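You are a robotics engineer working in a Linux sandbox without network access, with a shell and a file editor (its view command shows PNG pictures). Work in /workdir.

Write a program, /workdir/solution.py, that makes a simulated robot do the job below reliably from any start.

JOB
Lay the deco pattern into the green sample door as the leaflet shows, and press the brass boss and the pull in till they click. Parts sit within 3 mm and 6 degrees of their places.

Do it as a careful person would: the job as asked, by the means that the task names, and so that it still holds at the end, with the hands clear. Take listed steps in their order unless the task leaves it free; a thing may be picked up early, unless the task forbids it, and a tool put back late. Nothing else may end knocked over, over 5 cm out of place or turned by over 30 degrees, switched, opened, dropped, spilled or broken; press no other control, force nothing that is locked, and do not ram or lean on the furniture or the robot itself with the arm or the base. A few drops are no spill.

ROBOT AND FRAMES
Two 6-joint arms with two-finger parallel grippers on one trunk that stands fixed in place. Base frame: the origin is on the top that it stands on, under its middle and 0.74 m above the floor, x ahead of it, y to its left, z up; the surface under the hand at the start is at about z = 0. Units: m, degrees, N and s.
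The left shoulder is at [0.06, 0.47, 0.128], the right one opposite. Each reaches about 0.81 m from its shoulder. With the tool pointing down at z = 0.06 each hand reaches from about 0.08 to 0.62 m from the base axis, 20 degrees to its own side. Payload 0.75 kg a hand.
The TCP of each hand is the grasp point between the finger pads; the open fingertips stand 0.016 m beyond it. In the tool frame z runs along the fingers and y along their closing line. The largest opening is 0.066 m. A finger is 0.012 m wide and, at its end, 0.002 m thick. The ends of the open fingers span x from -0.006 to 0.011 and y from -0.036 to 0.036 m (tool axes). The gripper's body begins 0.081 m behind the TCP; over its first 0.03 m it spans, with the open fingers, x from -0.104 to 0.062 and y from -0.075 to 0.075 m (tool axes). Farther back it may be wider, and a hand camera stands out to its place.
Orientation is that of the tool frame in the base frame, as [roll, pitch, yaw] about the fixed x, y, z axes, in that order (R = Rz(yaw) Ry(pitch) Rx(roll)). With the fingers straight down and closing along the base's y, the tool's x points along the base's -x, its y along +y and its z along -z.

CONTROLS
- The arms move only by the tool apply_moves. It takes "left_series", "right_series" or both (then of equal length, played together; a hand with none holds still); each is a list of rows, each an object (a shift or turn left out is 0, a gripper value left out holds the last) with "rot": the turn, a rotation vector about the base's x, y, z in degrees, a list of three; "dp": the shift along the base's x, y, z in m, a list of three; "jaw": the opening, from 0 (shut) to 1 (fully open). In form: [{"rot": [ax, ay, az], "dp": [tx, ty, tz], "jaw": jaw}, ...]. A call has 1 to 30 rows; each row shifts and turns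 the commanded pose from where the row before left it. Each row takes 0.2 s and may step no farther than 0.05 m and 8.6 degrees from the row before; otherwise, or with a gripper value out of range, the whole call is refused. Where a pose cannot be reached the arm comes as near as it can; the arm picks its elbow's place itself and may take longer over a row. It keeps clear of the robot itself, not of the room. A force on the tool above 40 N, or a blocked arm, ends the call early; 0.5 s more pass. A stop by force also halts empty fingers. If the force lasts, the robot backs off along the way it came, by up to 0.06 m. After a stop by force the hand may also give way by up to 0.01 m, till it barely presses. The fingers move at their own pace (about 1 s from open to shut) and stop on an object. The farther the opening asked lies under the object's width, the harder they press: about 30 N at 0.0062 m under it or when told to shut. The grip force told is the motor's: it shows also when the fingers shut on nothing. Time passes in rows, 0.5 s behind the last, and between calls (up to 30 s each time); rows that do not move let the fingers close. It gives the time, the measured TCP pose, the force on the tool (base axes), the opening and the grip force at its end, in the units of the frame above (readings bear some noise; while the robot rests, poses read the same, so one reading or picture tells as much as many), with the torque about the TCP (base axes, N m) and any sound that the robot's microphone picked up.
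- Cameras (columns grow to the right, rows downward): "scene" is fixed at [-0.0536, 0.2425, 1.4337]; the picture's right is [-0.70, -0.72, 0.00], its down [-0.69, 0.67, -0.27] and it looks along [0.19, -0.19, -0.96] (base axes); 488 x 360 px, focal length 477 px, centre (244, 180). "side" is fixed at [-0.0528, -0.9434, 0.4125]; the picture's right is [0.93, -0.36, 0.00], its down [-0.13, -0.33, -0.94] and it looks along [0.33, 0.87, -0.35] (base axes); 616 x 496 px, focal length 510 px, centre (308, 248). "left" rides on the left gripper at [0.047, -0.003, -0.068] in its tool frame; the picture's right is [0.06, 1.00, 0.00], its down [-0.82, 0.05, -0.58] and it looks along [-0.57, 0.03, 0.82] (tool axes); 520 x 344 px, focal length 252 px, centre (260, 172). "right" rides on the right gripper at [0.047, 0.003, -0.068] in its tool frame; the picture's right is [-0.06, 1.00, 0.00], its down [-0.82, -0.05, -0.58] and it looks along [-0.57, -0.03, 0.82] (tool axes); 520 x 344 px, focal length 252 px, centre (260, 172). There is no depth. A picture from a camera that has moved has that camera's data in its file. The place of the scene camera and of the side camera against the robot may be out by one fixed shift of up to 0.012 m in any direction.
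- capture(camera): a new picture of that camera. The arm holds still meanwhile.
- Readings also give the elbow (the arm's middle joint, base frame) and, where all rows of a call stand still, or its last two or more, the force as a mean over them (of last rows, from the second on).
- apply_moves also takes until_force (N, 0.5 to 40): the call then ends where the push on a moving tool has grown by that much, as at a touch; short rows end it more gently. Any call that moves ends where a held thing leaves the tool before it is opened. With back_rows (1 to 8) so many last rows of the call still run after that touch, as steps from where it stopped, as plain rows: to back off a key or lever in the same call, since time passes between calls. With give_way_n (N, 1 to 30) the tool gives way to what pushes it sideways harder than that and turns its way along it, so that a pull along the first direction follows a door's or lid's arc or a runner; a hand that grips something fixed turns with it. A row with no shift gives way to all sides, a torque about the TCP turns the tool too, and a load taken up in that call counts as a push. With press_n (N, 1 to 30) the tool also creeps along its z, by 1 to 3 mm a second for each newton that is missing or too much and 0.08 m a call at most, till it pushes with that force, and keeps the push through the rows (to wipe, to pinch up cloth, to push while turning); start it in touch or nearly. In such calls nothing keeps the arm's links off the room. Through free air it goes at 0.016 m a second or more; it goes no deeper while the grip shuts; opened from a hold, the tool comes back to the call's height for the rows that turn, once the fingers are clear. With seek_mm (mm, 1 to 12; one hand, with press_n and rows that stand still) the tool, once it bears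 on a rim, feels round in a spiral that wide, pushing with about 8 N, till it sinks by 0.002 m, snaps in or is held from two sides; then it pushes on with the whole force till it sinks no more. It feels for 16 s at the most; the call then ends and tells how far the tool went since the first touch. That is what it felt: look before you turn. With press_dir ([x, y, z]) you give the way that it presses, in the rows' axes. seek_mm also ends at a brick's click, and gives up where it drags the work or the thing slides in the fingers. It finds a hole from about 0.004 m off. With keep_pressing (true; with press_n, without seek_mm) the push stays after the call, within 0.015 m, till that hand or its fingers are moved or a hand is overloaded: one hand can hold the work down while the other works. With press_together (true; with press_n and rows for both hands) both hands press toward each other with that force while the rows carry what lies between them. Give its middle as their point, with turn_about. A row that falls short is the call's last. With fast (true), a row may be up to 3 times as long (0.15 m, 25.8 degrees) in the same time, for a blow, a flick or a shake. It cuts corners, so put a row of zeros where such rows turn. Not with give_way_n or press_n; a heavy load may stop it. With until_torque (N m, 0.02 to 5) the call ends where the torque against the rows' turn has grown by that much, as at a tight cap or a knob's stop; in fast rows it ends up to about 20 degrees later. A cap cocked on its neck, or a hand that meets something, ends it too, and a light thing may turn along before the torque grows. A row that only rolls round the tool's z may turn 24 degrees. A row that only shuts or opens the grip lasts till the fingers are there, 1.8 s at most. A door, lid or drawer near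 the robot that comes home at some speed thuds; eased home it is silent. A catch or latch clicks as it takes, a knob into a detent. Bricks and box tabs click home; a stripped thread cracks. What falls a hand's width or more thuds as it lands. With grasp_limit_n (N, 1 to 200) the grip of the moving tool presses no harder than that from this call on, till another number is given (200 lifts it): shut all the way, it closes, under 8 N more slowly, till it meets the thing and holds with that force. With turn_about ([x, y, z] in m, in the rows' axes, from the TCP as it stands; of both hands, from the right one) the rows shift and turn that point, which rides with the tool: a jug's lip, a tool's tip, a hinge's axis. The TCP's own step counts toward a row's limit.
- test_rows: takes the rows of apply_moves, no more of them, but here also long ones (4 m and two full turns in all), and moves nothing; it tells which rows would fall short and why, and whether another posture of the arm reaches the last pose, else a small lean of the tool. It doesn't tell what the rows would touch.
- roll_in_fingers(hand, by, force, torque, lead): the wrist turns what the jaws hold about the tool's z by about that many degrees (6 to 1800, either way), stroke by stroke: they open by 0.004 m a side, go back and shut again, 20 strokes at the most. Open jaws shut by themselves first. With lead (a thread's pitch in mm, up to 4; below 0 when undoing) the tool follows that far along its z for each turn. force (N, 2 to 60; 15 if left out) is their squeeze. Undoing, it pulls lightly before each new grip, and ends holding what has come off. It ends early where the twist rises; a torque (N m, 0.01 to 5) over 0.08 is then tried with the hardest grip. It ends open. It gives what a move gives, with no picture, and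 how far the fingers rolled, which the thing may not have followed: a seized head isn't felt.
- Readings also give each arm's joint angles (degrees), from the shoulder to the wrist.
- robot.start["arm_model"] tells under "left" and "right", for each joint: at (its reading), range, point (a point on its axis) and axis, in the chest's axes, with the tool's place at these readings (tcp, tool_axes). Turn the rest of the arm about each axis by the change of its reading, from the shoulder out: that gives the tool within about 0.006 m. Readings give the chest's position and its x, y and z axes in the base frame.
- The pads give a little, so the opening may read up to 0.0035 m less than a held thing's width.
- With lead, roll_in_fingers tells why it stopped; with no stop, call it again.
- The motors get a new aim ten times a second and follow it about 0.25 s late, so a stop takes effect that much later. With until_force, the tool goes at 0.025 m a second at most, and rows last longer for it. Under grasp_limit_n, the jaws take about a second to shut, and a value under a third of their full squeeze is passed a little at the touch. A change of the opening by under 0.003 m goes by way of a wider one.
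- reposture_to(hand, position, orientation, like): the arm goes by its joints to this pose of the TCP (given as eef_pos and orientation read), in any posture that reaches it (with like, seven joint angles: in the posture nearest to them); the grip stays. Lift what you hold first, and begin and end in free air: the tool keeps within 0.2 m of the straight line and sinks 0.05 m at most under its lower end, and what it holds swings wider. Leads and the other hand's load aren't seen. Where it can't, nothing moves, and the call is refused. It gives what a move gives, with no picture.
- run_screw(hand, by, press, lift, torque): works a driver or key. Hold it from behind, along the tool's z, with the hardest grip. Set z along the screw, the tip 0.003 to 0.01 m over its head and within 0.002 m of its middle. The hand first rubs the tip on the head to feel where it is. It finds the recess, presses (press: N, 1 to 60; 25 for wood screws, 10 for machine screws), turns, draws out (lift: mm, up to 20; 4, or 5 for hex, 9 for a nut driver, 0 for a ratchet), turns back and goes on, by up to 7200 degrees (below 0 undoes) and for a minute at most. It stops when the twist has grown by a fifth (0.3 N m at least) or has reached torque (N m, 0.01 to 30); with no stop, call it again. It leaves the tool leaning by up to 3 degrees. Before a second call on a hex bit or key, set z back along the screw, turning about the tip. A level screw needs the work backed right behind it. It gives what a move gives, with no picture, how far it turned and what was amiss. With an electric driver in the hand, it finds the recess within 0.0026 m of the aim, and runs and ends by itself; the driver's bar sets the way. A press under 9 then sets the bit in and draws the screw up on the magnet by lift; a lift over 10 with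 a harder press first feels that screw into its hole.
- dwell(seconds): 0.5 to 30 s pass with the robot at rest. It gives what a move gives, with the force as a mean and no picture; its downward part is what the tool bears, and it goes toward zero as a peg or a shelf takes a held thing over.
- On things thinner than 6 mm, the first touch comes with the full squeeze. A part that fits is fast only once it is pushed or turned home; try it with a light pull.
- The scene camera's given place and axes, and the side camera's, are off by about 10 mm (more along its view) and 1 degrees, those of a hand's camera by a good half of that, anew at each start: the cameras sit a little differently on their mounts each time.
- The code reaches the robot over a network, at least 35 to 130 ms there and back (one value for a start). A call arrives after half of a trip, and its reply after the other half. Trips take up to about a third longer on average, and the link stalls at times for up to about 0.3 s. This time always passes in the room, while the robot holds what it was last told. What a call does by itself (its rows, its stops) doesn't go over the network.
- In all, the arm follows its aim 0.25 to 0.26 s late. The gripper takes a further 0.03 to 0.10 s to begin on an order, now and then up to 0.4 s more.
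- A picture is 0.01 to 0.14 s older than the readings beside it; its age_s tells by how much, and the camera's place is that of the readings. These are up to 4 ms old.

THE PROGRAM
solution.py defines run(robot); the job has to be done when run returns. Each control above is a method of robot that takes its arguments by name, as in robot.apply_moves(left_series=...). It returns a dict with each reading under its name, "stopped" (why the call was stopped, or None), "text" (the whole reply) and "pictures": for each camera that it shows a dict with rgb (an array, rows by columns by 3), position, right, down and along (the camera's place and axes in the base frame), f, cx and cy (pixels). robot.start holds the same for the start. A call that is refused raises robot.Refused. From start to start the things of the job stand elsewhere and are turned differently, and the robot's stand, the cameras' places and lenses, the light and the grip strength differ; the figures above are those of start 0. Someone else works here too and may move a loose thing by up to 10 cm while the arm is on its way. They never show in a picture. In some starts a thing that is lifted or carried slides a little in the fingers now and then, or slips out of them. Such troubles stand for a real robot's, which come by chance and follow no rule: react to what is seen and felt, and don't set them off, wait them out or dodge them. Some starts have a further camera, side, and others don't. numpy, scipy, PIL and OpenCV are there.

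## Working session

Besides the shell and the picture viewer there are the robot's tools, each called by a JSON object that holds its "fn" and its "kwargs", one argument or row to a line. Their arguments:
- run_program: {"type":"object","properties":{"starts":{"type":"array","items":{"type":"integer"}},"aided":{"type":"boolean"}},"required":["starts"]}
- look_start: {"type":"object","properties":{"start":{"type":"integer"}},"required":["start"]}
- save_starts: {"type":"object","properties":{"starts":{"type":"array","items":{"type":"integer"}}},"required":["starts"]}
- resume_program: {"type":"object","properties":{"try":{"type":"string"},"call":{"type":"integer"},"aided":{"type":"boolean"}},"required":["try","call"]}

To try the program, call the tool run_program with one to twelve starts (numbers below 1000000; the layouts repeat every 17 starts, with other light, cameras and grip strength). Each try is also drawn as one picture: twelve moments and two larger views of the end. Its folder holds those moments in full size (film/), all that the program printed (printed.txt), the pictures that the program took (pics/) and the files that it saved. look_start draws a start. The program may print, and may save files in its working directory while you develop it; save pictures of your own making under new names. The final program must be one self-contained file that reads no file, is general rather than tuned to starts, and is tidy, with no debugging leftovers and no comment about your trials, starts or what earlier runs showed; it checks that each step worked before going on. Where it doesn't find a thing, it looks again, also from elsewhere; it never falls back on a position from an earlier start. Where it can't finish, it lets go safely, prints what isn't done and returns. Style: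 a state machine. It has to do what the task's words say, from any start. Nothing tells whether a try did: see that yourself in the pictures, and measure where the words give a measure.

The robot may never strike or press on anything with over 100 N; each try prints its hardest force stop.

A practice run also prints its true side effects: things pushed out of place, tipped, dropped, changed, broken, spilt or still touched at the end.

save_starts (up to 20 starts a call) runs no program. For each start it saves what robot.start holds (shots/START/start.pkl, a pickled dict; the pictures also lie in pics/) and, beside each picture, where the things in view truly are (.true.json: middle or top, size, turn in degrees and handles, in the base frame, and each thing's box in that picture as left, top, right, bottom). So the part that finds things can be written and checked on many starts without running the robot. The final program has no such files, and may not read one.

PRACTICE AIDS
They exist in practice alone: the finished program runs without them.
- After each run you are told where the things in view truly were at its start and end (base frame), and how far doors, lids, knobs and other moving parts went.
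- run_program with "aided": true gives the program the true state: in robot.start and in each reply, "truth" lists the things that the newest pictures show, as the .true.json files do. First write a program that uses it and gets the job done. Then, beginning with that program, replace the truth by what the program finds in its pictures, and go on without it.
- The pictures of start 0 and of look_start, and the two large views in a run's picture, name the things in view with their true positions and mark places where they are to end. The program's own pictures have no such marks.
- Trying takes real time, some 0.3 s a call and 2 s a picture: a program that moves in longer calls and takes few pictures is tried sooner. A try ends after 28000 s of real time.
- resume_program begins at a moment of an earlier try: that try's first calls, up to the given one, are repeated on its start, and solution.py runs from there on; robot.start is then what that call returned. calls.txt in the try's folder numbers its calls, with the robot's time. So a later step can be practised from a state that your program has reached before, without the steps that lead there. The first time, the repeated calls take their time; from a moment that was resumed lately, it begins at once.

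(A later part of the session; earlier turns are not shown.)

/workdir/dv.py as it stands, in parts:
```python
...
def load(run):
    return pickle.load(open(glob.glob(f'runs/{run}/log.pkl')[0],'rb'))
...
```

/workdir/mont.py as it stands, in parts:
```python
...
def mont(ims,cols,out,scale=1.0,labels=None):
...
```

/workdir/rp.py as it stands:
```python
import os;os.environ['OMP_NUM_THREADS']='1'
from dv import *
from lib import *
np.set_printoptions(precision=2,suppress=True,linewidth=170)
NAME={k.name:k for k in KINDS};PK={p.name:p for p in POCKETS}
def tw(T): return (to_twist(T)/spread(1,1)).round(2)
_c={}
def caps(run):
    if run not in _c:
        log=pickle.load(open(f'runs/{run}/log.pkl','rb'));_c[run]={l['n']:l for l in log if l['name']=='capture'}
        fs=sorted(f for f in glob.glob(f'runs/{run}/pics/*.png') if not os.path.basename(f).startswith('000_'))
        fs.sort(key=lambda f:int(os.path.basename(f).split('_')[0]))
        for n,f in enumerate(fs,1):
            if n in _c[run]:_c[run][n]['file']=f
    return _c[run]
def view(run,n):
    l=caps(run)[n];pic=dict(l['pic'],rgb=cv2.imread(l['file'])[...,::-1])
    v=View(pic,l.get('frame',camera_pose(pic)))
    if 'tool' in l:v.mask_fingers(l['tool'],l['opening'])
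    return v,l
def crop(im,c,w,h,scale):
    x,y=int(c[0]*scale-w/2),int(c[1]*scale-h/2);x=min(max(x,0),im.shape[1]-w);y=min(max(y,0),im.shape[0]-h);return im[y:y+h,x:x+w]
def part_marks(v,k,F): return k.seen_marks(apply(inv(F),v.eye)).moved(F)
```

{"fn": "run_program", "kwargs": {
  "starts": [1,2,4,5,6,7,8,9],
  "aided": true
}}

```text
start 1: the program ran to its end; ended at 886 s after 605 calls; force stops 0; side effects: none; picture: runs/011_start1/film.png
truly, at the start (base frame, m): gold half ring middle [0.081, 0.134, 0.009], turned -156.0 degrees; gold half ring middle [0.566, -0.217, 0.009], turned 30.0 degrees; long teal arc middle [0.25, -0.288, 0.009], turned -157.0 degrees; long teal arc middle [0.445, 0.484, 0.009], turned -163.0 degrees; long cream arc middle [0.364, 0.283, 0.009], turned 93.0 degrees; long cream arc middle [0.497, -0.013, 0.009], turned -117.0 degrees; short green arc middle [0.476, 0.18, 0.009], turned -124.0 degrees; short green arc middle [0.236, 0.396, 0.009], turned -79.0 degrees; short green arc middle [0.443, -0.231, 0.009], turned 156.0 degrees; short green arc middle [0.362, -0.398, 0.009], turned 74.0 degrees; orange diamond middle [0.056, 0.246, 0.009], turned -170.0 degrees; orange diamond middle [0.515, -0.348, 0.009], turned -176.0 degrees; round brass boss middle [0.414, 0.41, 0.011], turned -180.0 degrees; brass tab pull middle [0.478, -0.166, 0.015], turned -89.0 degrees; right-hand model door middle [0.374, -0.94, 0.042], turned -90.0 degrees
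truly, at the end (base frame, m): gold half ring middle [0.3, 0.041, 0.025], turned 0.0 degrees; gold half ring middle [0.3, -0.021, 0.025], turned -180.0 degrees; long teal arc middle [0.375, 0.009, 0.025], turned -90.0 degrees; long teal arc middle [0.225, 0.011, 0.025], turned 90.0 degrees; long cream arc middle [0.3, 0.085, 0.025], turned 0.0 degrees; long cream arc middle [0.299, -0.065, 0.025], turned 179.0 degrees; short green arc middle [0.381, 0.137, 0.025], turned 135.0 degrees; short green arc middle [0.218, 0.137, 0.025], turned -135.0 degrees; short green arc middle [0.218, -0.117, 0.025], turned -45.0 degrees; short green arc middle [0.381, -0.117, 0.025], turned 45.0 degrees; orange diamond middle [0.299, 0.145, 0.025], turned -90.0 degrees; orange diamond middle [0.299, -0.125, 0.025], turned -90.0 degrees; round brass boss middle [0.3, 0.01, 0.027], turned 150.0 degrees; brass tab pull middle [0.413, -0.042, 0.031], turned -90.0 degrees
The brass tab pull (far edge) isn't in yet.
The pattern is complete.

start 2: the program ran to its end; ended at 784 s after 553 calls; force stops 0; side effects: none; picture: runs/011_start2/film.png
truly, at the start (base frame, m): gold half ring middle [0.518, 0.349, 0.009], turned 70.0 degrees; gold half ring middle [0.466, -0.472, 0.009], turned -90.0 degrees; long teal arc middle [0.551, -0.383, 0.009], turned 2.0 degrees; long teal arc middle [0.219, 0.464, 0.009], turned -114.0 degrees; long cream arc middle [0.311, 0.359, 0.009], turned 4.0 degrees; long cream arc middle [0.455, -0.215, 0.009], turned -39.0 degrees; short green arc middle [0.355, 0.22, 0.009], turned 111.0 degrees; short green arc middle [0.089, 0.28, 0.009], turned 118.0 degrees; short green arc middle [0.065, -0.314, 0.009], turned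 -9.0 degrees; short green arc middle [0.2, -0.331, 0.009], turned -178.0 degrees; orange diamond middle [0.01, 0.145, 0.009], turned -58.0 degrees; round brass boss middle [0.458, -0.013, 0.011], turned 69.0 degrees; brass tab pull middle [0.337, -0.32, 0.015], turned 71.0 degrees; sample door middle [0.25, -0.04, 0.012], turned -90.0 degrees; leaflet middle [0.646, -0.096, 0.133], turned -87.0 degrees
truly, at the end (base frame, m): gold half ring middle [0.249, -0.009, 0.025], turned 1.0 degrees; gold half ring middle [0.25, -0.071, 0.025], turned -180.0 degrees; long teal arc middle [0.175, -0.041, 0.025], turned 90.0 degrees; long teal arc middle [0.325, -0.039, 0.025], turned -90.0 degrees; long cream arc middle [0.249, 0.035, 0.025], turned 0.0 degrees; long cream arc middle [0.249, -0.115, 0.025], turned 180.0 degrees; short green arc middle [0.331, 0.087, 0.025], turned 135.0 degrees; short green arc middle [0.168, 0.087, 0.025], turned -135.0 degrees; short green arc middle [0.331, -0.167, 0.025], turned 45.0 degrees; short green arc middle [0.169, -0.167, 0.025], turned -45.0 degrees; orange diamond middle [0.249, 0.095, 0.025], turned 90.0 degrees; orange diamond middle [0.25, -0.176, 0.025], turned 90.0 degrees; round brass boss middle [0.25, -0.04, 0.027], turned 69.0 degrees; brass tab pull middle [0.363, -0.092, 0.031], turned 90.0 degrees
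The pattern is complete.

start 4: the program ran to its end; ended at 789 s after 535 calls; force stops 0; side effects: none; picture: runs/011_start4/film.png
truly, at the start (base frame, m): gold half ring middle [0.058, 0.261, 0.009], turned 93.0 degrees; gold half ring middle [0.268, -0.442, 0.009], turned -19.0 degrees; long teal arc middle [0.319, -0.269, 0.009], turned -52.0 degrees; long teal arc middle [0.544, 0.379, 0.009], turned 100.0 degrees; long cream arc middle [0.331, 0.316, 0.009], turned 100.0 degrees; long cream arc middle [0.506, -0.084, 0.009], turned -60.0 degrees; short green arc middle [0.159, 0.31, 0.009], turned 78.0 degrees; short green arc middle [0.315, 0.475, 0.009], turned -42.0 degrees; short green arc middle [0.167, -0.285, 0.009], turned 123.0 degrees; short green arc middle [0.499, -0.239, 0.009], turned 102.0 degrees; orange diamond middle [0.466, 0.372, 0.009], turned 57.0 degrees; orange diamond middle [0.418, -0.287, 0.009], turned 41.0 degrees; round brass boss middle [0.403, 0.253, 0.011], turned -20.0 degrees; brass tab pull middle [0.513, -0.362, 0.015], turned 177.0 degrees; sample door middle [0.3, 0.01, 0.012], turned -90.0 degrees
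truly, at the end (base frame, m): gold half ring middle [0.3, 0.041, 0.025], turned 0.0 degrees; gold half ring middle [0.3, -0.021, 0.025], turned -180.0 degrees; long teal arc middle [0.225, 0.01, 0.025], turned 90.0 degrees; long teal arc middle [0.375, 0.011, 0.025], turned -90.0 degrees; long cream arc middle [0.3, 0.086, 0.025], turned 0.0 degrees; long cream arc middle [0.3, -0.066, 0.025], turned -180.0 degrees; short green arc middle [0.381, 0.137, 0.025], turned 135.0 degrees; short green arc middle [0.218, 0.137, 0.025], turned -135.0 degrees; short green arc middle [0.218, -0.117, 0.025], turned -45.0 degrees; short green arc middle [0.381, -0.117, 0.025], turned 45.0 degrees; orange diamond middle [0.3, 0.145, 0.025], turned 90.0 degrees; orange diamond middle [0.299, -0.125, 0.025], turned 90.0 degrees; round brass boss middle [0.3, 0.01, 0.027], turned -20.0 degrees; brass tab pull middle [0.413, -0.042, 0.031], turned -90.0 degrees
The pattern is complete.

start 5: the program ran to its end; ended at 1391 s after 980 calls; force stops 0; side effects: none; picture: runs/011_start5/film.png
truly, at the start (base frame, m): gold half ring middle [0.19, 0.278, 0.009], turned 84.0 degrees; gold half ring middle [0.325, -0.247, 0.009], turned 121.0 degrees; long teal arc middle [0.057, -0.227, 0.009], turned 122.0 degrees; long teal arc middle [0.617, 0.303, 0.009], turned -126.0 degrees; long cream arc middle [0.332, 0.303, 0.009], turned -97.0 degrees; long cream arc middle [0.433, -0.268, 0.009], turned -97.0 degrees; short green arc middle [0.514, 0.05, 0.009], turned -120.0 degrees; short green arc middle [0.42, 0.292, 0.009], turned -88.0 degrees; short green arc middle [0.213, -0.511, 0.009], turned 18.0 degrees; short green arc middle [0.115,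 -0.358, 0.009], turned 178.0 degrees; orange diamond middle [0.406, 0.491, 0.009], turned -161.0 degrees; orange diamond middle [0.538, -0.5, 0.009], turned 118.0 degrees; round brass boss middle [0.119, 0.313, 0.011], turned -93.0 degrees; brass tab pull middle [0.584, -0.276, 0.015], turned -148.0 degrees; sample door middle [0.3, 0.01, 0.012], turned -90.0 degrees; leaflet middle [0.702, -0.022, 0.133], turned -87.0 degrees
truly, at the end (base frame, m): gold half ring middle [0.299, 0.041, 0.025], turned 0.0 degrees; gold half ring middle [0.299, -0.021, 0.025], turned 180.0 degrees; long teal arc middle [0.224, 0.009, 0.025], turned 90.0 degrees; long teal arc middle [0.374, 0.01, 0.025], turned -90.0 degrees; long cream arc middle [0.299, 0.086, 0.025], turned 0.0 degrees; long cream arc middle [0.299, -0.066, 0.025], turned 180.0 degrees; short green arc middle [0.217, 0.138, 0.029], turned -129.0 degrees; short green arc middle [0.381, 0.137, 0.025], turned 135.0 degrees; short green arc middle [0.217, -0.117, 0.025], turned -45.0 degrees; short green arc middle [0.144, -0.335, 0.009], turned 135.0 degrees; orange diamond middle [0.298, 0.145, 0.025], turned 90.0 degrees; orange diamond middle [0.299, -0.126, 0.025], turned 90.0 degrees; round brass boss middle [0.3, 0.01, 0.027], turned -63.0 degrees; brass tab pull middle [0.413, -0.042, 0.031], turned -91.0 degrees
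A move was cut short: stopped in row 14 (right hand): the held thing left the tool; the commanded pose is now the measured one
The short green arc has slipped out.
Looking for the short green arc.
The short green arc (near left) isn't in yet.
Looking for the short green arc.
A move was cut short: stopped in row 11 (right hand): the held thing left the tool; the commanded pose is now the measured one
The short green arc has slipped out.
Looking for the short green arc.
Looking for the short green arc.
Looking for the short green arc.
Looking for the short green arc.
Looking for the short green arc.
Looking for the short green arc.
Looking for the short green arc.
Looking for the short green arc.
Looking for the short green arc.
Looking for the short green arc.
Looking for the short green arc.
Looking for the short green arc.
Looking for the short green arc.
Looking for the short green arc.
Looking for the short green arc.
Looking for the short green arc.
Looking for the short green arc.
Looking for the short green arc.
Looking for the short green arc.
Looking for the short green arc.
Looking for the short green arc.
Looking for the short green arc.
Looking for the short green arc.
The brass tab pull (far edge) isn't in yet.
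Not done: short green arc (far right), short green arc (near left)

start 6: the program ran to its end; ended at 797 s after 550 calls; force stops 0; side effects: none; picture: runs/011_start6/film.png
truly, at the start (base frame, m): gold half ring middle [0.519, 0.132, 0.009], turned 57.0 degrees; gold half ring middle [0.506, -0.394, 0.009], turned 96.0 degrees; long teal arc middle [0.314, -0.358, 0.009], turned -64.0 degrees; long teal arc middle [0.417, 0.386, 0.009], turned -82.0 degrees; long cream arc middle [0.56, 0.274, 0.009], turned 127.0 degrees; long cream arc middle [0.381, -0.543, 0.009], turned 93.0 degrees; short green arc middle [0.274, 0.357, 0.009], turned 113.0 degrees; short green arc middle [0.096, 0.079, 0.009], turned -88.0 degrees; short green arc middle [0.516, -0.258, 0.009], turned -12.0 degrees; short green arc middle [0.187, -0.35, 0.009], turned 53.0 degrees; orange diamond middle [0.371, 0.176, 0.009], turned -87.0 degrees; orange diamond middle [0.226, -0.51, 0.009], turned 150.0 degrees; round brass boss middle [0.494, -0.145, 0.011], turned 104.0 degrees; brass tab pull middle [0.474, -0.091, 0.015], turned 10.0 degrees; sample door middle [0.3, -0.09, 0.012], turned -90.0 degrees; leaflet middle [0.685, -0.102, 0.133], turned -92.0 degrees
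truly, at the end (base frame, m): gold half ring middle [0.299, -0.06, 0.025], turned 0.0 degrees; gold half ring middle [0.3, -0.121, 0.025], turned -180.0 degrees; long teal arc middle [0.375, -0.091, 0.025], turned -90.0 degrees; long teal arc middle [0.224, -0.089, 0.025], turned 89.0 degrees; long cream arc middle [0.299, -0.014, 0.025], turned 0.0 degrees; long cream arc middle [0.3, -0.166, 0.025], turned -180.0 degrees; short green arc middle [0.381, 0.037, 0.025], turned 134.0 degrees; short green arc middle [0.218, 0.036, 0.025], turned -135.0 degrees; short green arc middle [0.381, -0.217, 0.025], turned 45.0 degrees; short green arc middle [0.218, -0.217, 0.025], turned -45.0 degrees; orange diamond middle [0.299, 0.045, 0.025], turned -90.0 degrees; orange diamond middle [0.3, -0.225, 0.025], turned 89.0 degrees; round brass boss middle [0.3, -0.09, 0.027], turned 14.0 degrees; brass tab pull middle [0.413, -0.142, 0.031], turned 90.0 degrees
Looking for the round brass boss.
The pattern is complete.

start 7: the program ran to its end; ended at 1649 s after 1023 calls; force stops 0; side effects: none; picture: runs/011_start7/film.png
truly, at the start (base frame, m): gold half ring middle [0.523, 0.183, 0.009], turned -69.0 degrees; gold half ring middle [0.382, -0.529, 0.009], turned 105.0 degrees; long teal arc middle [0.223, -0.565, 0.009], turned 152.0 degrees; long teal arc middle [0.375, 0.321, 0.009], turned 2.0 degrees; long cream arc middle [0.331, 0.225, 0.009], turned -158.0 degrees; long cream arc middle [0.254, -0.404, 0.009], turned 89.0 degrees; short green arc middle [0.561, 0.319, 0.009], turned -69.0 degrees; short green arc middle [0.179, 0.275, 0.009], turned 117.0 degrees; short green arc middle [0.355, -0.336, 0.009], turned -75.0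 degrees; short green arc middle [0.551, -0.389, 0.009], turned -111.0 degrees; orange diamond middle [0.088, 0.267, 0.009], turned -77.0 degrees; orange diamond middle [0.049, -0.229, 0.009], turned -174.0 degrees; round brass boss middle [0.507, 0.06, 0.011], turned -6.0 degrees; brass tab pull middle [0.436, -0.321, 0.015], turned -86.0 degrees; sample door middle [0.3, -0.09, 0.012], turned -90.0 degrees; leaflet middle [0.683, -0.05, 0.133], turned -91.0 degrees
truly, at the end (base frame, m): gold half ring middle [0.523, 0.183, 0.009], turned -69.0 degrees; gold half ring middle [0.361, -0.418, 0.009], turned 158.0 degrees; long teal arc middle [0.375, -0.091, 0.025], turned -90.0 degrees; long teal arc middle [0.224, -0.089, 0.025], turned 90.0 degrees; long cream arc middle [0.3, -0.015, 0.025], turned 0.0 degrees; long cream arc middle [0.299, -0.166, 0.025], turned 180.0 degrees; short green arc middle [0.219, 0.037, 0.025], turned -135.0 degrees; short green arc middle [0.381, 0.037, 0.025], turned 135.0 degrees; short green arc middle [0.381, -0.218, 0.025], turned 45.0 degrees; short green arc middle [0.218, -0.217, 0.025], turned -45.0 degrees; orange diamond middle [0.3, 0.045, 0.025], turned -90.0 degrees; orange diamond middle [0.299, -0.226, 0.025], turned 90.0 degrees; round brass boss middle [0.3, -0.09, 0.027], turned -36.0 degrees; brass tab pull middle [0.413, -0.143, 0.031], turned -91.0 degrees
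A move was cut short: stopped in row 12 (right hand): the held thing left the tool; the commanded pose is now the measured one
The gold half ring has slipped out.
Looking for the gold half ring.
Looking for the gold half ring.
Looking for the gold half ring.
Looking for the gold half ring.
Looking for the gold half ring.
Looking for the gold half ring.
Looking for the gold half ring.
Looking for the gold half ring.
Looking for the gold half ring.
Looking for the gold half ring.
Looking for the gold half ring.
Looking for the gold half ring.
Looking for the gold half ring.
Looking for the gold half ring.
Looking for the gold half ring.
Looking for the gold half ring.
Looking for the gold half ring.
Looking for the gold half ring.
Looking for the gold half ring.
Looking for the gold half ring.
Looking for the gold half ring.
Looking for the gold half ring.
Looking for the gold half ring.
Looking for the gold half ring.
Looking for the gold half ring.
Looking for the gold half ring.
Looking for the gold half ring.
Looking for the gold half ring.
Looking for the gold half ring.
Looking for the gold half ring.
Looking for the gold half ring.
Looking for the gold half ring.
Looking for the gold half ring.
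Looking for the gold half ring.
Looking for the gold half ring.
Looking for the gold half ring.
Looking for the gold half ring.
Looking for the gold half ring.
Looking for the gold half ring.
Looking for the gold half ring.
The brass tab pull (far edge) isn't in yet.
Not done: gold half ring (left), gold half ring (right)

start 8: the program ran to its end; ended at 782 s after 577 calls; force stops 0; side effects: none; picture: runs/011_start8/film.png
truly, at the start (base frame, m): gold half ring middle [0.236, 0.281, 0.009], turned 87.0 degrees; gold half ring middle [0.503, -0.279, 0.009], turned -135.0 degrees; long teal arc middle [0.352, -0.508, 0.009], turned 179.0 degrees; long teal arc middle [0.557, 0.472, 0.009], turned -61.0 degrees; long cream arc middle [0.241, 0.433, 0.009], turned -91.0 degrees; long cream arc middle [0.374, -0.302, 0.009], turned -91.0 degrees; short green arc middle [0.545, 0.313, 0.009], turned 0.0 degrees; short green arc middle [0.102, 0.228, 0.009], turned -70.0 degrees; short green arc middle [0.205, -0.218, 0.009], turned 34.0 degrees; short green arc middle [0.263, -0.399, 0.009], turned 69.0 degrees; orange diamond middle [0.482, 0.208, 0.009], turned 74.0 degrees; orange diamond middle [0.119, -0.338, 0.009], turned -126.0 degrees; round brass boss middle [0.32, 0.307, 0.011], turned 5.0 degrees; brass tab pull middle [0.273, -0.295, 0.015], turned -128.0 degrees; sample door middle [0.3, 0.01, 0.012], turned -90.0 degrees; leaflet middle [0.701, -0.061, 0.133], turned -93.0 degrees
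truly, at the end (base frame, m): gold half ring middle [0.299, 0.04, 0.025], turned 0.0 degrees; gold half ring middle [0.299, -0.021, 0.025], turned 179.0 degrees; long teal arc middle [0.375, 0.009, 0.025], turned -90.0 degrees; long teal arc middle [0.225, 0.011, 0.025], turned 90.0 degrees; long cream arc middle [0.299, 0.085, 0.025], turned 0.0 degrees; long cream arc middle [0.3, -0.066, 0.025], turned 180.0 degrees; short green arc middle [0.381, 0.136, 0.025], turned 135.0 degrees; short green arc middle [0.218, 0.137, 0.025], turned -135.0 degrees; short green arc middle [0.218, -0.117, 0.025], turned -45.0 degrees; short green arc middle [0.382, -0.117, 0.025], turned 46.0 degrees; orange diamond middle [0.299, 0.145, 0.025], turned 90.0 degrees; orange diamond middle [0.299, -0.125, 0.025], turned 90.0 degrees; round brass boss middle [0.3, 0.01, 0.027], turned 5.0 degrees; brass tab pull middle [0.414, -0.042, 0.031], turned -90.0 degrees
The pattern is complete.

start 9: the program ran to its end; ended at 762 s after 546 calls; force stops 0; side effects: none; picture: runs/011_start9/film.png
truly, at the start (base frame, m): gold half ring middle [0.13, 0.177, 0.009], turned 144.0 degrees; gold half ring middle [0.285, -0.361, 0.009], turned 66.0 degrees; long teal arc middle [0.232, -0.583, 0.009], turned -59.0 degrees; long teal arc middle [0.376, 0.424, 0.009], turned -44.0 degrees; long cream arc middle [0.321, 0.238, 0.009], turned -93.0 degrees; long cream arc middle [0.093, -0.313, 0.009], turned 54.0 degrees; short green arc middle [0.5, -0.051, 0.009], turned -108.0 degrees; short green arc middle [0.612, 0.297, 0.009], turned -123.0 degrees; short green arc middle [0.542, -0.154, 0.009], turned 81.0 degrees; short green arc middle [0.441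, -0.525, 0.009], turned 134.0 degrees; orange diamond middle [0.154, 0.291, 0.009], turned 8.0 degrees; orange diamond middle [0.483, -0.373, 0.009], turned 11.0 degrees; round brass boss middle [0.511, 0.225, 0.011], turned -108.0 degrees; brass tab pull middle [0.517, -0.307, 0.015], turned 168.0 degrees; sample door middle [0.3, -0.09, 0.012], turned -90.0 degrees; leaflet middle [0.685, -0.105, 0.133], turned -87.0 degrees
truly, at the end (base frame, m): gold half ring middle [0.3, -0.059, 0.025], turned 1.0 degrees; gold half ring middle [0.3, -0.121, 0.025], turned -180.0 degrees; long teal arc middle [0.375, -0.091, 0.025], turned -90.0 degrees; long teal arc middle [0.226, -0.09, 0.025], turned 90.0 degrees; long cream arc middle [0.3, -0.015, 0.025], turned 1.0 degrees; long cream arc middle [0.3, -0.165, 0.025], turned 180.0 degrees; short green arc middle [0.218, 0.036, 0.025], turned -136.0 degrees; short green arc middle [0.381, 0.037, 0.025], turned 134.0 degrees; short green arc middle [0.381, -0.217, 0.025], turned 45.0 degrees; short green arc middle [0.218, -0.217, 0.025], turned -45.0 degrees; orange diamond middle [0.299, 0.045, 0.025], turned 90.0 degrees; orange diamond middle [0.3, -0.225, 0.025], turned 90.0 degrees; round brass boss middle [0.3, -0.09, 0.027], turned -137.0 degrees; brass tab pull middle [0.414, -0.142, 0.031], turned -90.0 degrees
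The brass tab pull (far edge) isn't in yet.
The pattern is complete.
```

```bash
cd /workdir; for s in 5 7; do grep -h TRUTH runs/011_start$s/notes.txt | uniq | head -4 | cut -c1-220; done; python summ.py 011_start5 | grep -E "green|pull" | cut -c1-420 | head -8; python summ.py 011_start7 | sed -n '4,7p' | cut -c1-300; python summ.py 011_start1 011_start9 011_start7| grep "tab pull" | cut -c1-330
```

```text
  p151 TRUTH [] [ 277.32 -284.85    0.  ]
  p177 TRUTH [([0.217, 0.138, 0.029], -129.0, 19, [0.015, 0.043])] [220.58 130.93  17.12]
  p183 TRUTH [([0.218, -0.117, 0.025], -45.0, 0, [0.016, 0.033]), ([0.144, -0.335, 0.009], 135.0, 180, [0.0, 0.017])] [ 143.54 -213.29    0.  ]
  p187 TRUTH [([0.144, -0.335, 0.009], 135.0, 180, [0.0, 0.017])] [ 148.97 -331.68    0.  ]
  p53 TRUTH [([0.361, -0.418, 0.009], 158.0, 180, [0.0, 0.017])] [ 393.19 -329.71    0.  ]
  p57 TRUTH [([0.361, -0.418, 0.009], 158.0, 180, [0.0, 0.017])] [ 358.27 -406.92    0.  ]
  p61 TRUTH [([0.361, -0.418, 0.009], 158.0, 180, [0.0, 0.017])] [ 358.74 -408.05    0.  ]
  p65 TRUTH [([0.361, -0.418, 0.009], 158.0, 180, [0.0, 0.017])] [ 359.77 -406.72    0.  ]
l t green arc (far left) c1.6 l0 s0 r0.46: q82 q81 q79 ....L(0.5,-0.8,25) after [ 0.29 -0.49] [0.85, 0.88] False (([381., 138., 25.]), 135.0, 0)
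r green arc (near right) c1.5 l0 s0 r0.39: ??
r green arc (near right) c1.7 l10 s0 r0.38: q80 q82 q83  |A move was cut short: stopped in row 14 (right hand): the held thin| [recover] call 458 |The short green arc has slipped out.|  |Looking for the short green arc.|   p151 TRUTH [] [ 277.32 -284.85    0.  ]
r green arc (near right) c1.5 l0 s0 r0.39: q81 q75 q79 .....L(0.9,-0.2,25) after [0.98 0.46] [0.81, 0.78] False (([ 218., -117., 25.]), -45.0, 0)
r  green arc (near left) c4.5 l-35 s0 r0.52: q75 q75 q76 ....L(1.5,-0.6,25) |The short green arc (near left) isn't in yet.|  after [5.47 2.41] [0.7, 0.63] False (([217., 138., 29.]), -129.0, 19)
l  green arc (near left) c1.8 l0 s0 r0.37: q65 q64 q51  |Looking for the short green arc.|   p177 TRUTH [([0.217, 0.138, 0.029], -129.0, 19, [0.015, 0.043])] [220.58 130.93  17.12]
r  green arc (far right) c7.5 l-28 s8 r0.37: q76 q75 q75  |A move was cut short: stopped in row 11 (right hand): the held thin| [recover] call 560 |The short green arc has slipped out.|  |Looking for the short green arc.|   p183 TRUTH [([0.218, -0.117, 0.025], -45.0, 0, [0.016, 0.033]), ([0.144, -0.335, 0.009], 135.0, 180, [0.0, 0.017])] [ 143.54 -213.29    0.  ]
r  green arc (far right) c1.5 l0 s0 r0.47: ??
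r gold half ring (right) c1.4 l0 s0 r0.41: q84 q84 q82  |A move was cut short: stopped in row 12 (right hand): the held thin| [recover] call 165 |The gold half ring has slipped out.|  |Looking for the gold half ring.|   p53 TRUTH [([0.361, -0.418, 0.009], 158.0, 180, [0.0, 0.017])] [ 393.19 -329.71 
r gold half ring (right) c2.0 l0 s0 r0.41: q44  |Looking for the gold half ring.|   p57 TRUTH [([0.361, -0.418, 0.009], 158.0, 180, [0.0, 0.017])] [ 358.27 -406.92    0.  ]
r gold half ring (right) c1.9 l0 s0 r0.41: q44  |Looking for the gold half ring.|   p61 TRUTH [([0.361, -0.418, 0.009], 158.0, 180, [0.0, 0.017])] [ 358.74 -408.05    0.  ]
r gold half ring (right) c1.9 l0 s0 r0.41: q45  |Looking for the gold half ring.|   p65 TRUTH [([0.361, -0.418, 0.009], 158.0, 180, [0.0, 0.017])] [ 359.77 -406.72    0.  ]
r ss tab pull (far edge) c0.8 l-10 s0 r0.52: q85 q87 q77 q86 q78 ......W.W.....W.W....L(0.9,3.8,32)<snap>WL(1.6,4.2,31)<pop> |The brass tab pull (far edge) isn't in yet.|  after [1. 2.91] [0.78, 0.89] False (([413., -42., 32.]), -91.0, 0)
r ss tab pull (far edge) c0.8 l-10 s0 r0.52: q90 q91 q87 ...<snap>L(0.7,2.5,31) after [0.74 1.49] [0.78, 0.86] True (([413., -42., 31.]), -90.0, 0) |The pattern is complete.| 
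r ss tab pull (far edge) c0.4 l0 s0 r0.48: q86 q85 q88 ...L(0.5,3.8,35)WL(1.4,6.3,34)WL(0.6,4.7,33)....L(0.8,3.8,35)WL(1.8,6.2,32)<snap>WL(3.4,4.6,31)<pop> |The brass tab pull (far edge) isn't in yet.|  after [1.26 2.72] [0.8, 0.92] False (([ 413., -143., 32.]), -92.0, 0)
r ss tab pull (far edge) c0.5 l0 s0 r0.48: q85 q92 q90 ....<snap>L(0.7,1.8,31) after [0.71 2.38] [0.79, 0.92] True (([ 413., -143., 31.]), -91.0, 0) |Not done: gold half ring (left), gold half ring (right)| 
r ss tab pull (far edge) c0.6 l-10 s0 r0.46: q78 q78 q73 q77 q74 ....<snap>WL(1.2,2.4,31)<pop> |The brass tab pull (far edge) isn't in yet.|  after [0.53 2.43] [0.77, 0.92] False (([ 413., -142., 32.]), -91.0, 0)
r ss tab pull (far edge) c0.4 l0 s0 r0.49: q86 q89 q87 ...<snap>L(1.2,1.2,31) after [0.48 2.56] [0.79, 0.87] True (([ 414., -142., 31.]), -90.0, 0) |The pattern is complete.| 
```

```bash
cd /workdir && python - <<'E'
from rp import *
for run,i in(('011_start7',164),('011_start5',457),('011_start5',559)):
    log=load(run)
    for j in range(i-5,i+1):
        l=log[j];r=l['r']
        if l['name']=='apply_moves':
            h='left' if 'left_series' in l['kw'] else 'right'
            print(run,j+1,l['state'],len(l['kw'][h+'_series']),r['clock'],r[h+'_eef_pos'],r[h+'_grip_width'],r[h+'_grasp_force'],r.get('heard'),(r['stopped'] or '')[:22])
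st=pickle.load(open('shots/0/start.pkl','rb'));print(st['arm_model']['left']['range'],st['arm_model']['left']['at'])
ims=[]
for run,n in(('011_start5',172),('011_start5',173),('011_start5',175),('011_start5',176),('011_start5',184),('011_start7',54)):
    v,l=view(run,n);print(n,l['state']);ims.append(cv2.resize(v.image[...,::-1].astype(np.uint8),None,fx=.8,fy=.8))
mont(ims,3,'v/a.png')
E
grep -n -B9 -A6 "pop" runs/011_start9/notes.txt | cut -c1-190
```

```text
011_start7 160 grasp 5 234.7 [0.3687, -0.5248, 0.0249] 0.0381 0.1 None 
011_start7 162 shut 1 236.0 [0.3687, -0.5249, 0.0241] 0.0175 22.7 None 
011_start7 163 carry 6 237.8 [0.3656, -0.5214, 0.0853] 0.0175 23.0 None 
011_start7 165 carry 20 240.8 [0.3901, -0.3196, 0.0983] 0.0 18.0 None stopped in row 12 (rig
011_start5 453 grasp 5 641.5 [0.2116, -0.5028, 0.0206] 0.0399 0.1 None 
011_start5 455 shut 1 643.0 [0.2114, -0.5027, 0.0204] 0.0195 20.8 None 
011_start5 456 carry 6 644.8 [0.2057, -0.5009, 0.0827] 0.0195 20.7 None 
011_start5 458 carry 21 648.3 [0.2765, -0.276, 0.0939] 0.0 16.4 None stopped in row 14 (rig
011_start5 555 grasp 4 784.8 [0.1394, -0.3445, 0.0255] 0.0399 0.0 None 
011_start5 557 shut 1 786.3 [0.1383, -0.3445, 0.0248] 0.0198 20.9 None 
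011_start5 558 carry 6 788.1 [0.1343, -0.3491, 0.0832] 0.0198 21.5 None 
011_start5 560 carry 23 791.1 [0.1709, -0.2225, 0.0874] 0.0 16.5 None stopped in row 11 (rig
[[-175.0, 175.0], [-104.0, 70.0], [0.0, 0.0], [2.0, 178.0], [-175.0, 175.0], [-105.0, 126.0], [-175.0, 175.0]] [40.1, 4.96, 0.0, 86.39, 0.03, 89.56, 39.94]
172 approach
173 grasp
175 look_around
176 look_around
184 approach
54 approach
254-  p161 rel [-1.47  2.05  0.83  0.06  5.97 53.25] off 3.93 drop 50.4 top 54.0 held [ 0.2 -0.2  0.8 -1.7 -0.2  2.8] q [0.79, 0.83, 0.73] 791 tz 84.0
255-  p162 rel [-1.81 -0.2   0.42 -1.14 -1.96 13.05] off 3.61 drop 10.0 top 13.3 held [ 0.2 -0.3  0.7 -1.6 -0.1  2.9] q [0.85, 0.85, 0.69] 398 tz 43.0
256-  p163 rel [ 0.17  0.11 -0.02 -0.78  1.07 12.89] off 0.65 drop 9.9 top 12.9 held [ 0.1 -0.3  0.6 -1.5 -0.1  3. ] q [0.87, 0.9, 0.7] 364 tz 42.0
257-  p164 rel [-0.56 -2.38 -0.39  1.66  0.97  5.91] off 2.24 drop 2.8 top 6.7 held [ 0.  -2.   0.1 -0.7 -0.   3.4] q [0.87, 0.93, 0.71] 299 tz 35.0
258-   ! 513 None ['heard: snap']
259-  wiggled
260-  p165 rel [-0.78 -1.16  0.11 -0.92  0.3   2.  ] off 1.19 drop -1.0 top 2.4 held [ 0.1 -1.9  0.2 -1.3  0.2  4.2] q [0.81, 0.71, 0.68] 277 tz 31.0
261-[press] call 514 t=726 cpu=100
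262-[release] call 514 t=726 cpu=100
263:   ! 516 None ['heard: pop']
264->> The brass tab pull (far edge) isn't in yet.
265-  p167 after [-0.31 -0.03 -1.31 -0.04 -0.1   2.38] [0.53 2.43] [0.77, 0.92] clicked False (array([ 413., -142.,   32.]), -91.0, 0)
266-[choose] call 520 t=732 cpu=100
267-===== right brass tab pull -> brass tab pull (far edge) cost 0.4 at [ 415. -140.   19.] lean 0 sway 0 polar [0.75 0.49 0.12 0.82]
268-[approach] call 520 t=732 cpu=100
269-  p168 loose q 0.86 tool-aim [  0.26  -0.65   0.03  10.97   1.63 -87.94] z 19.2
```

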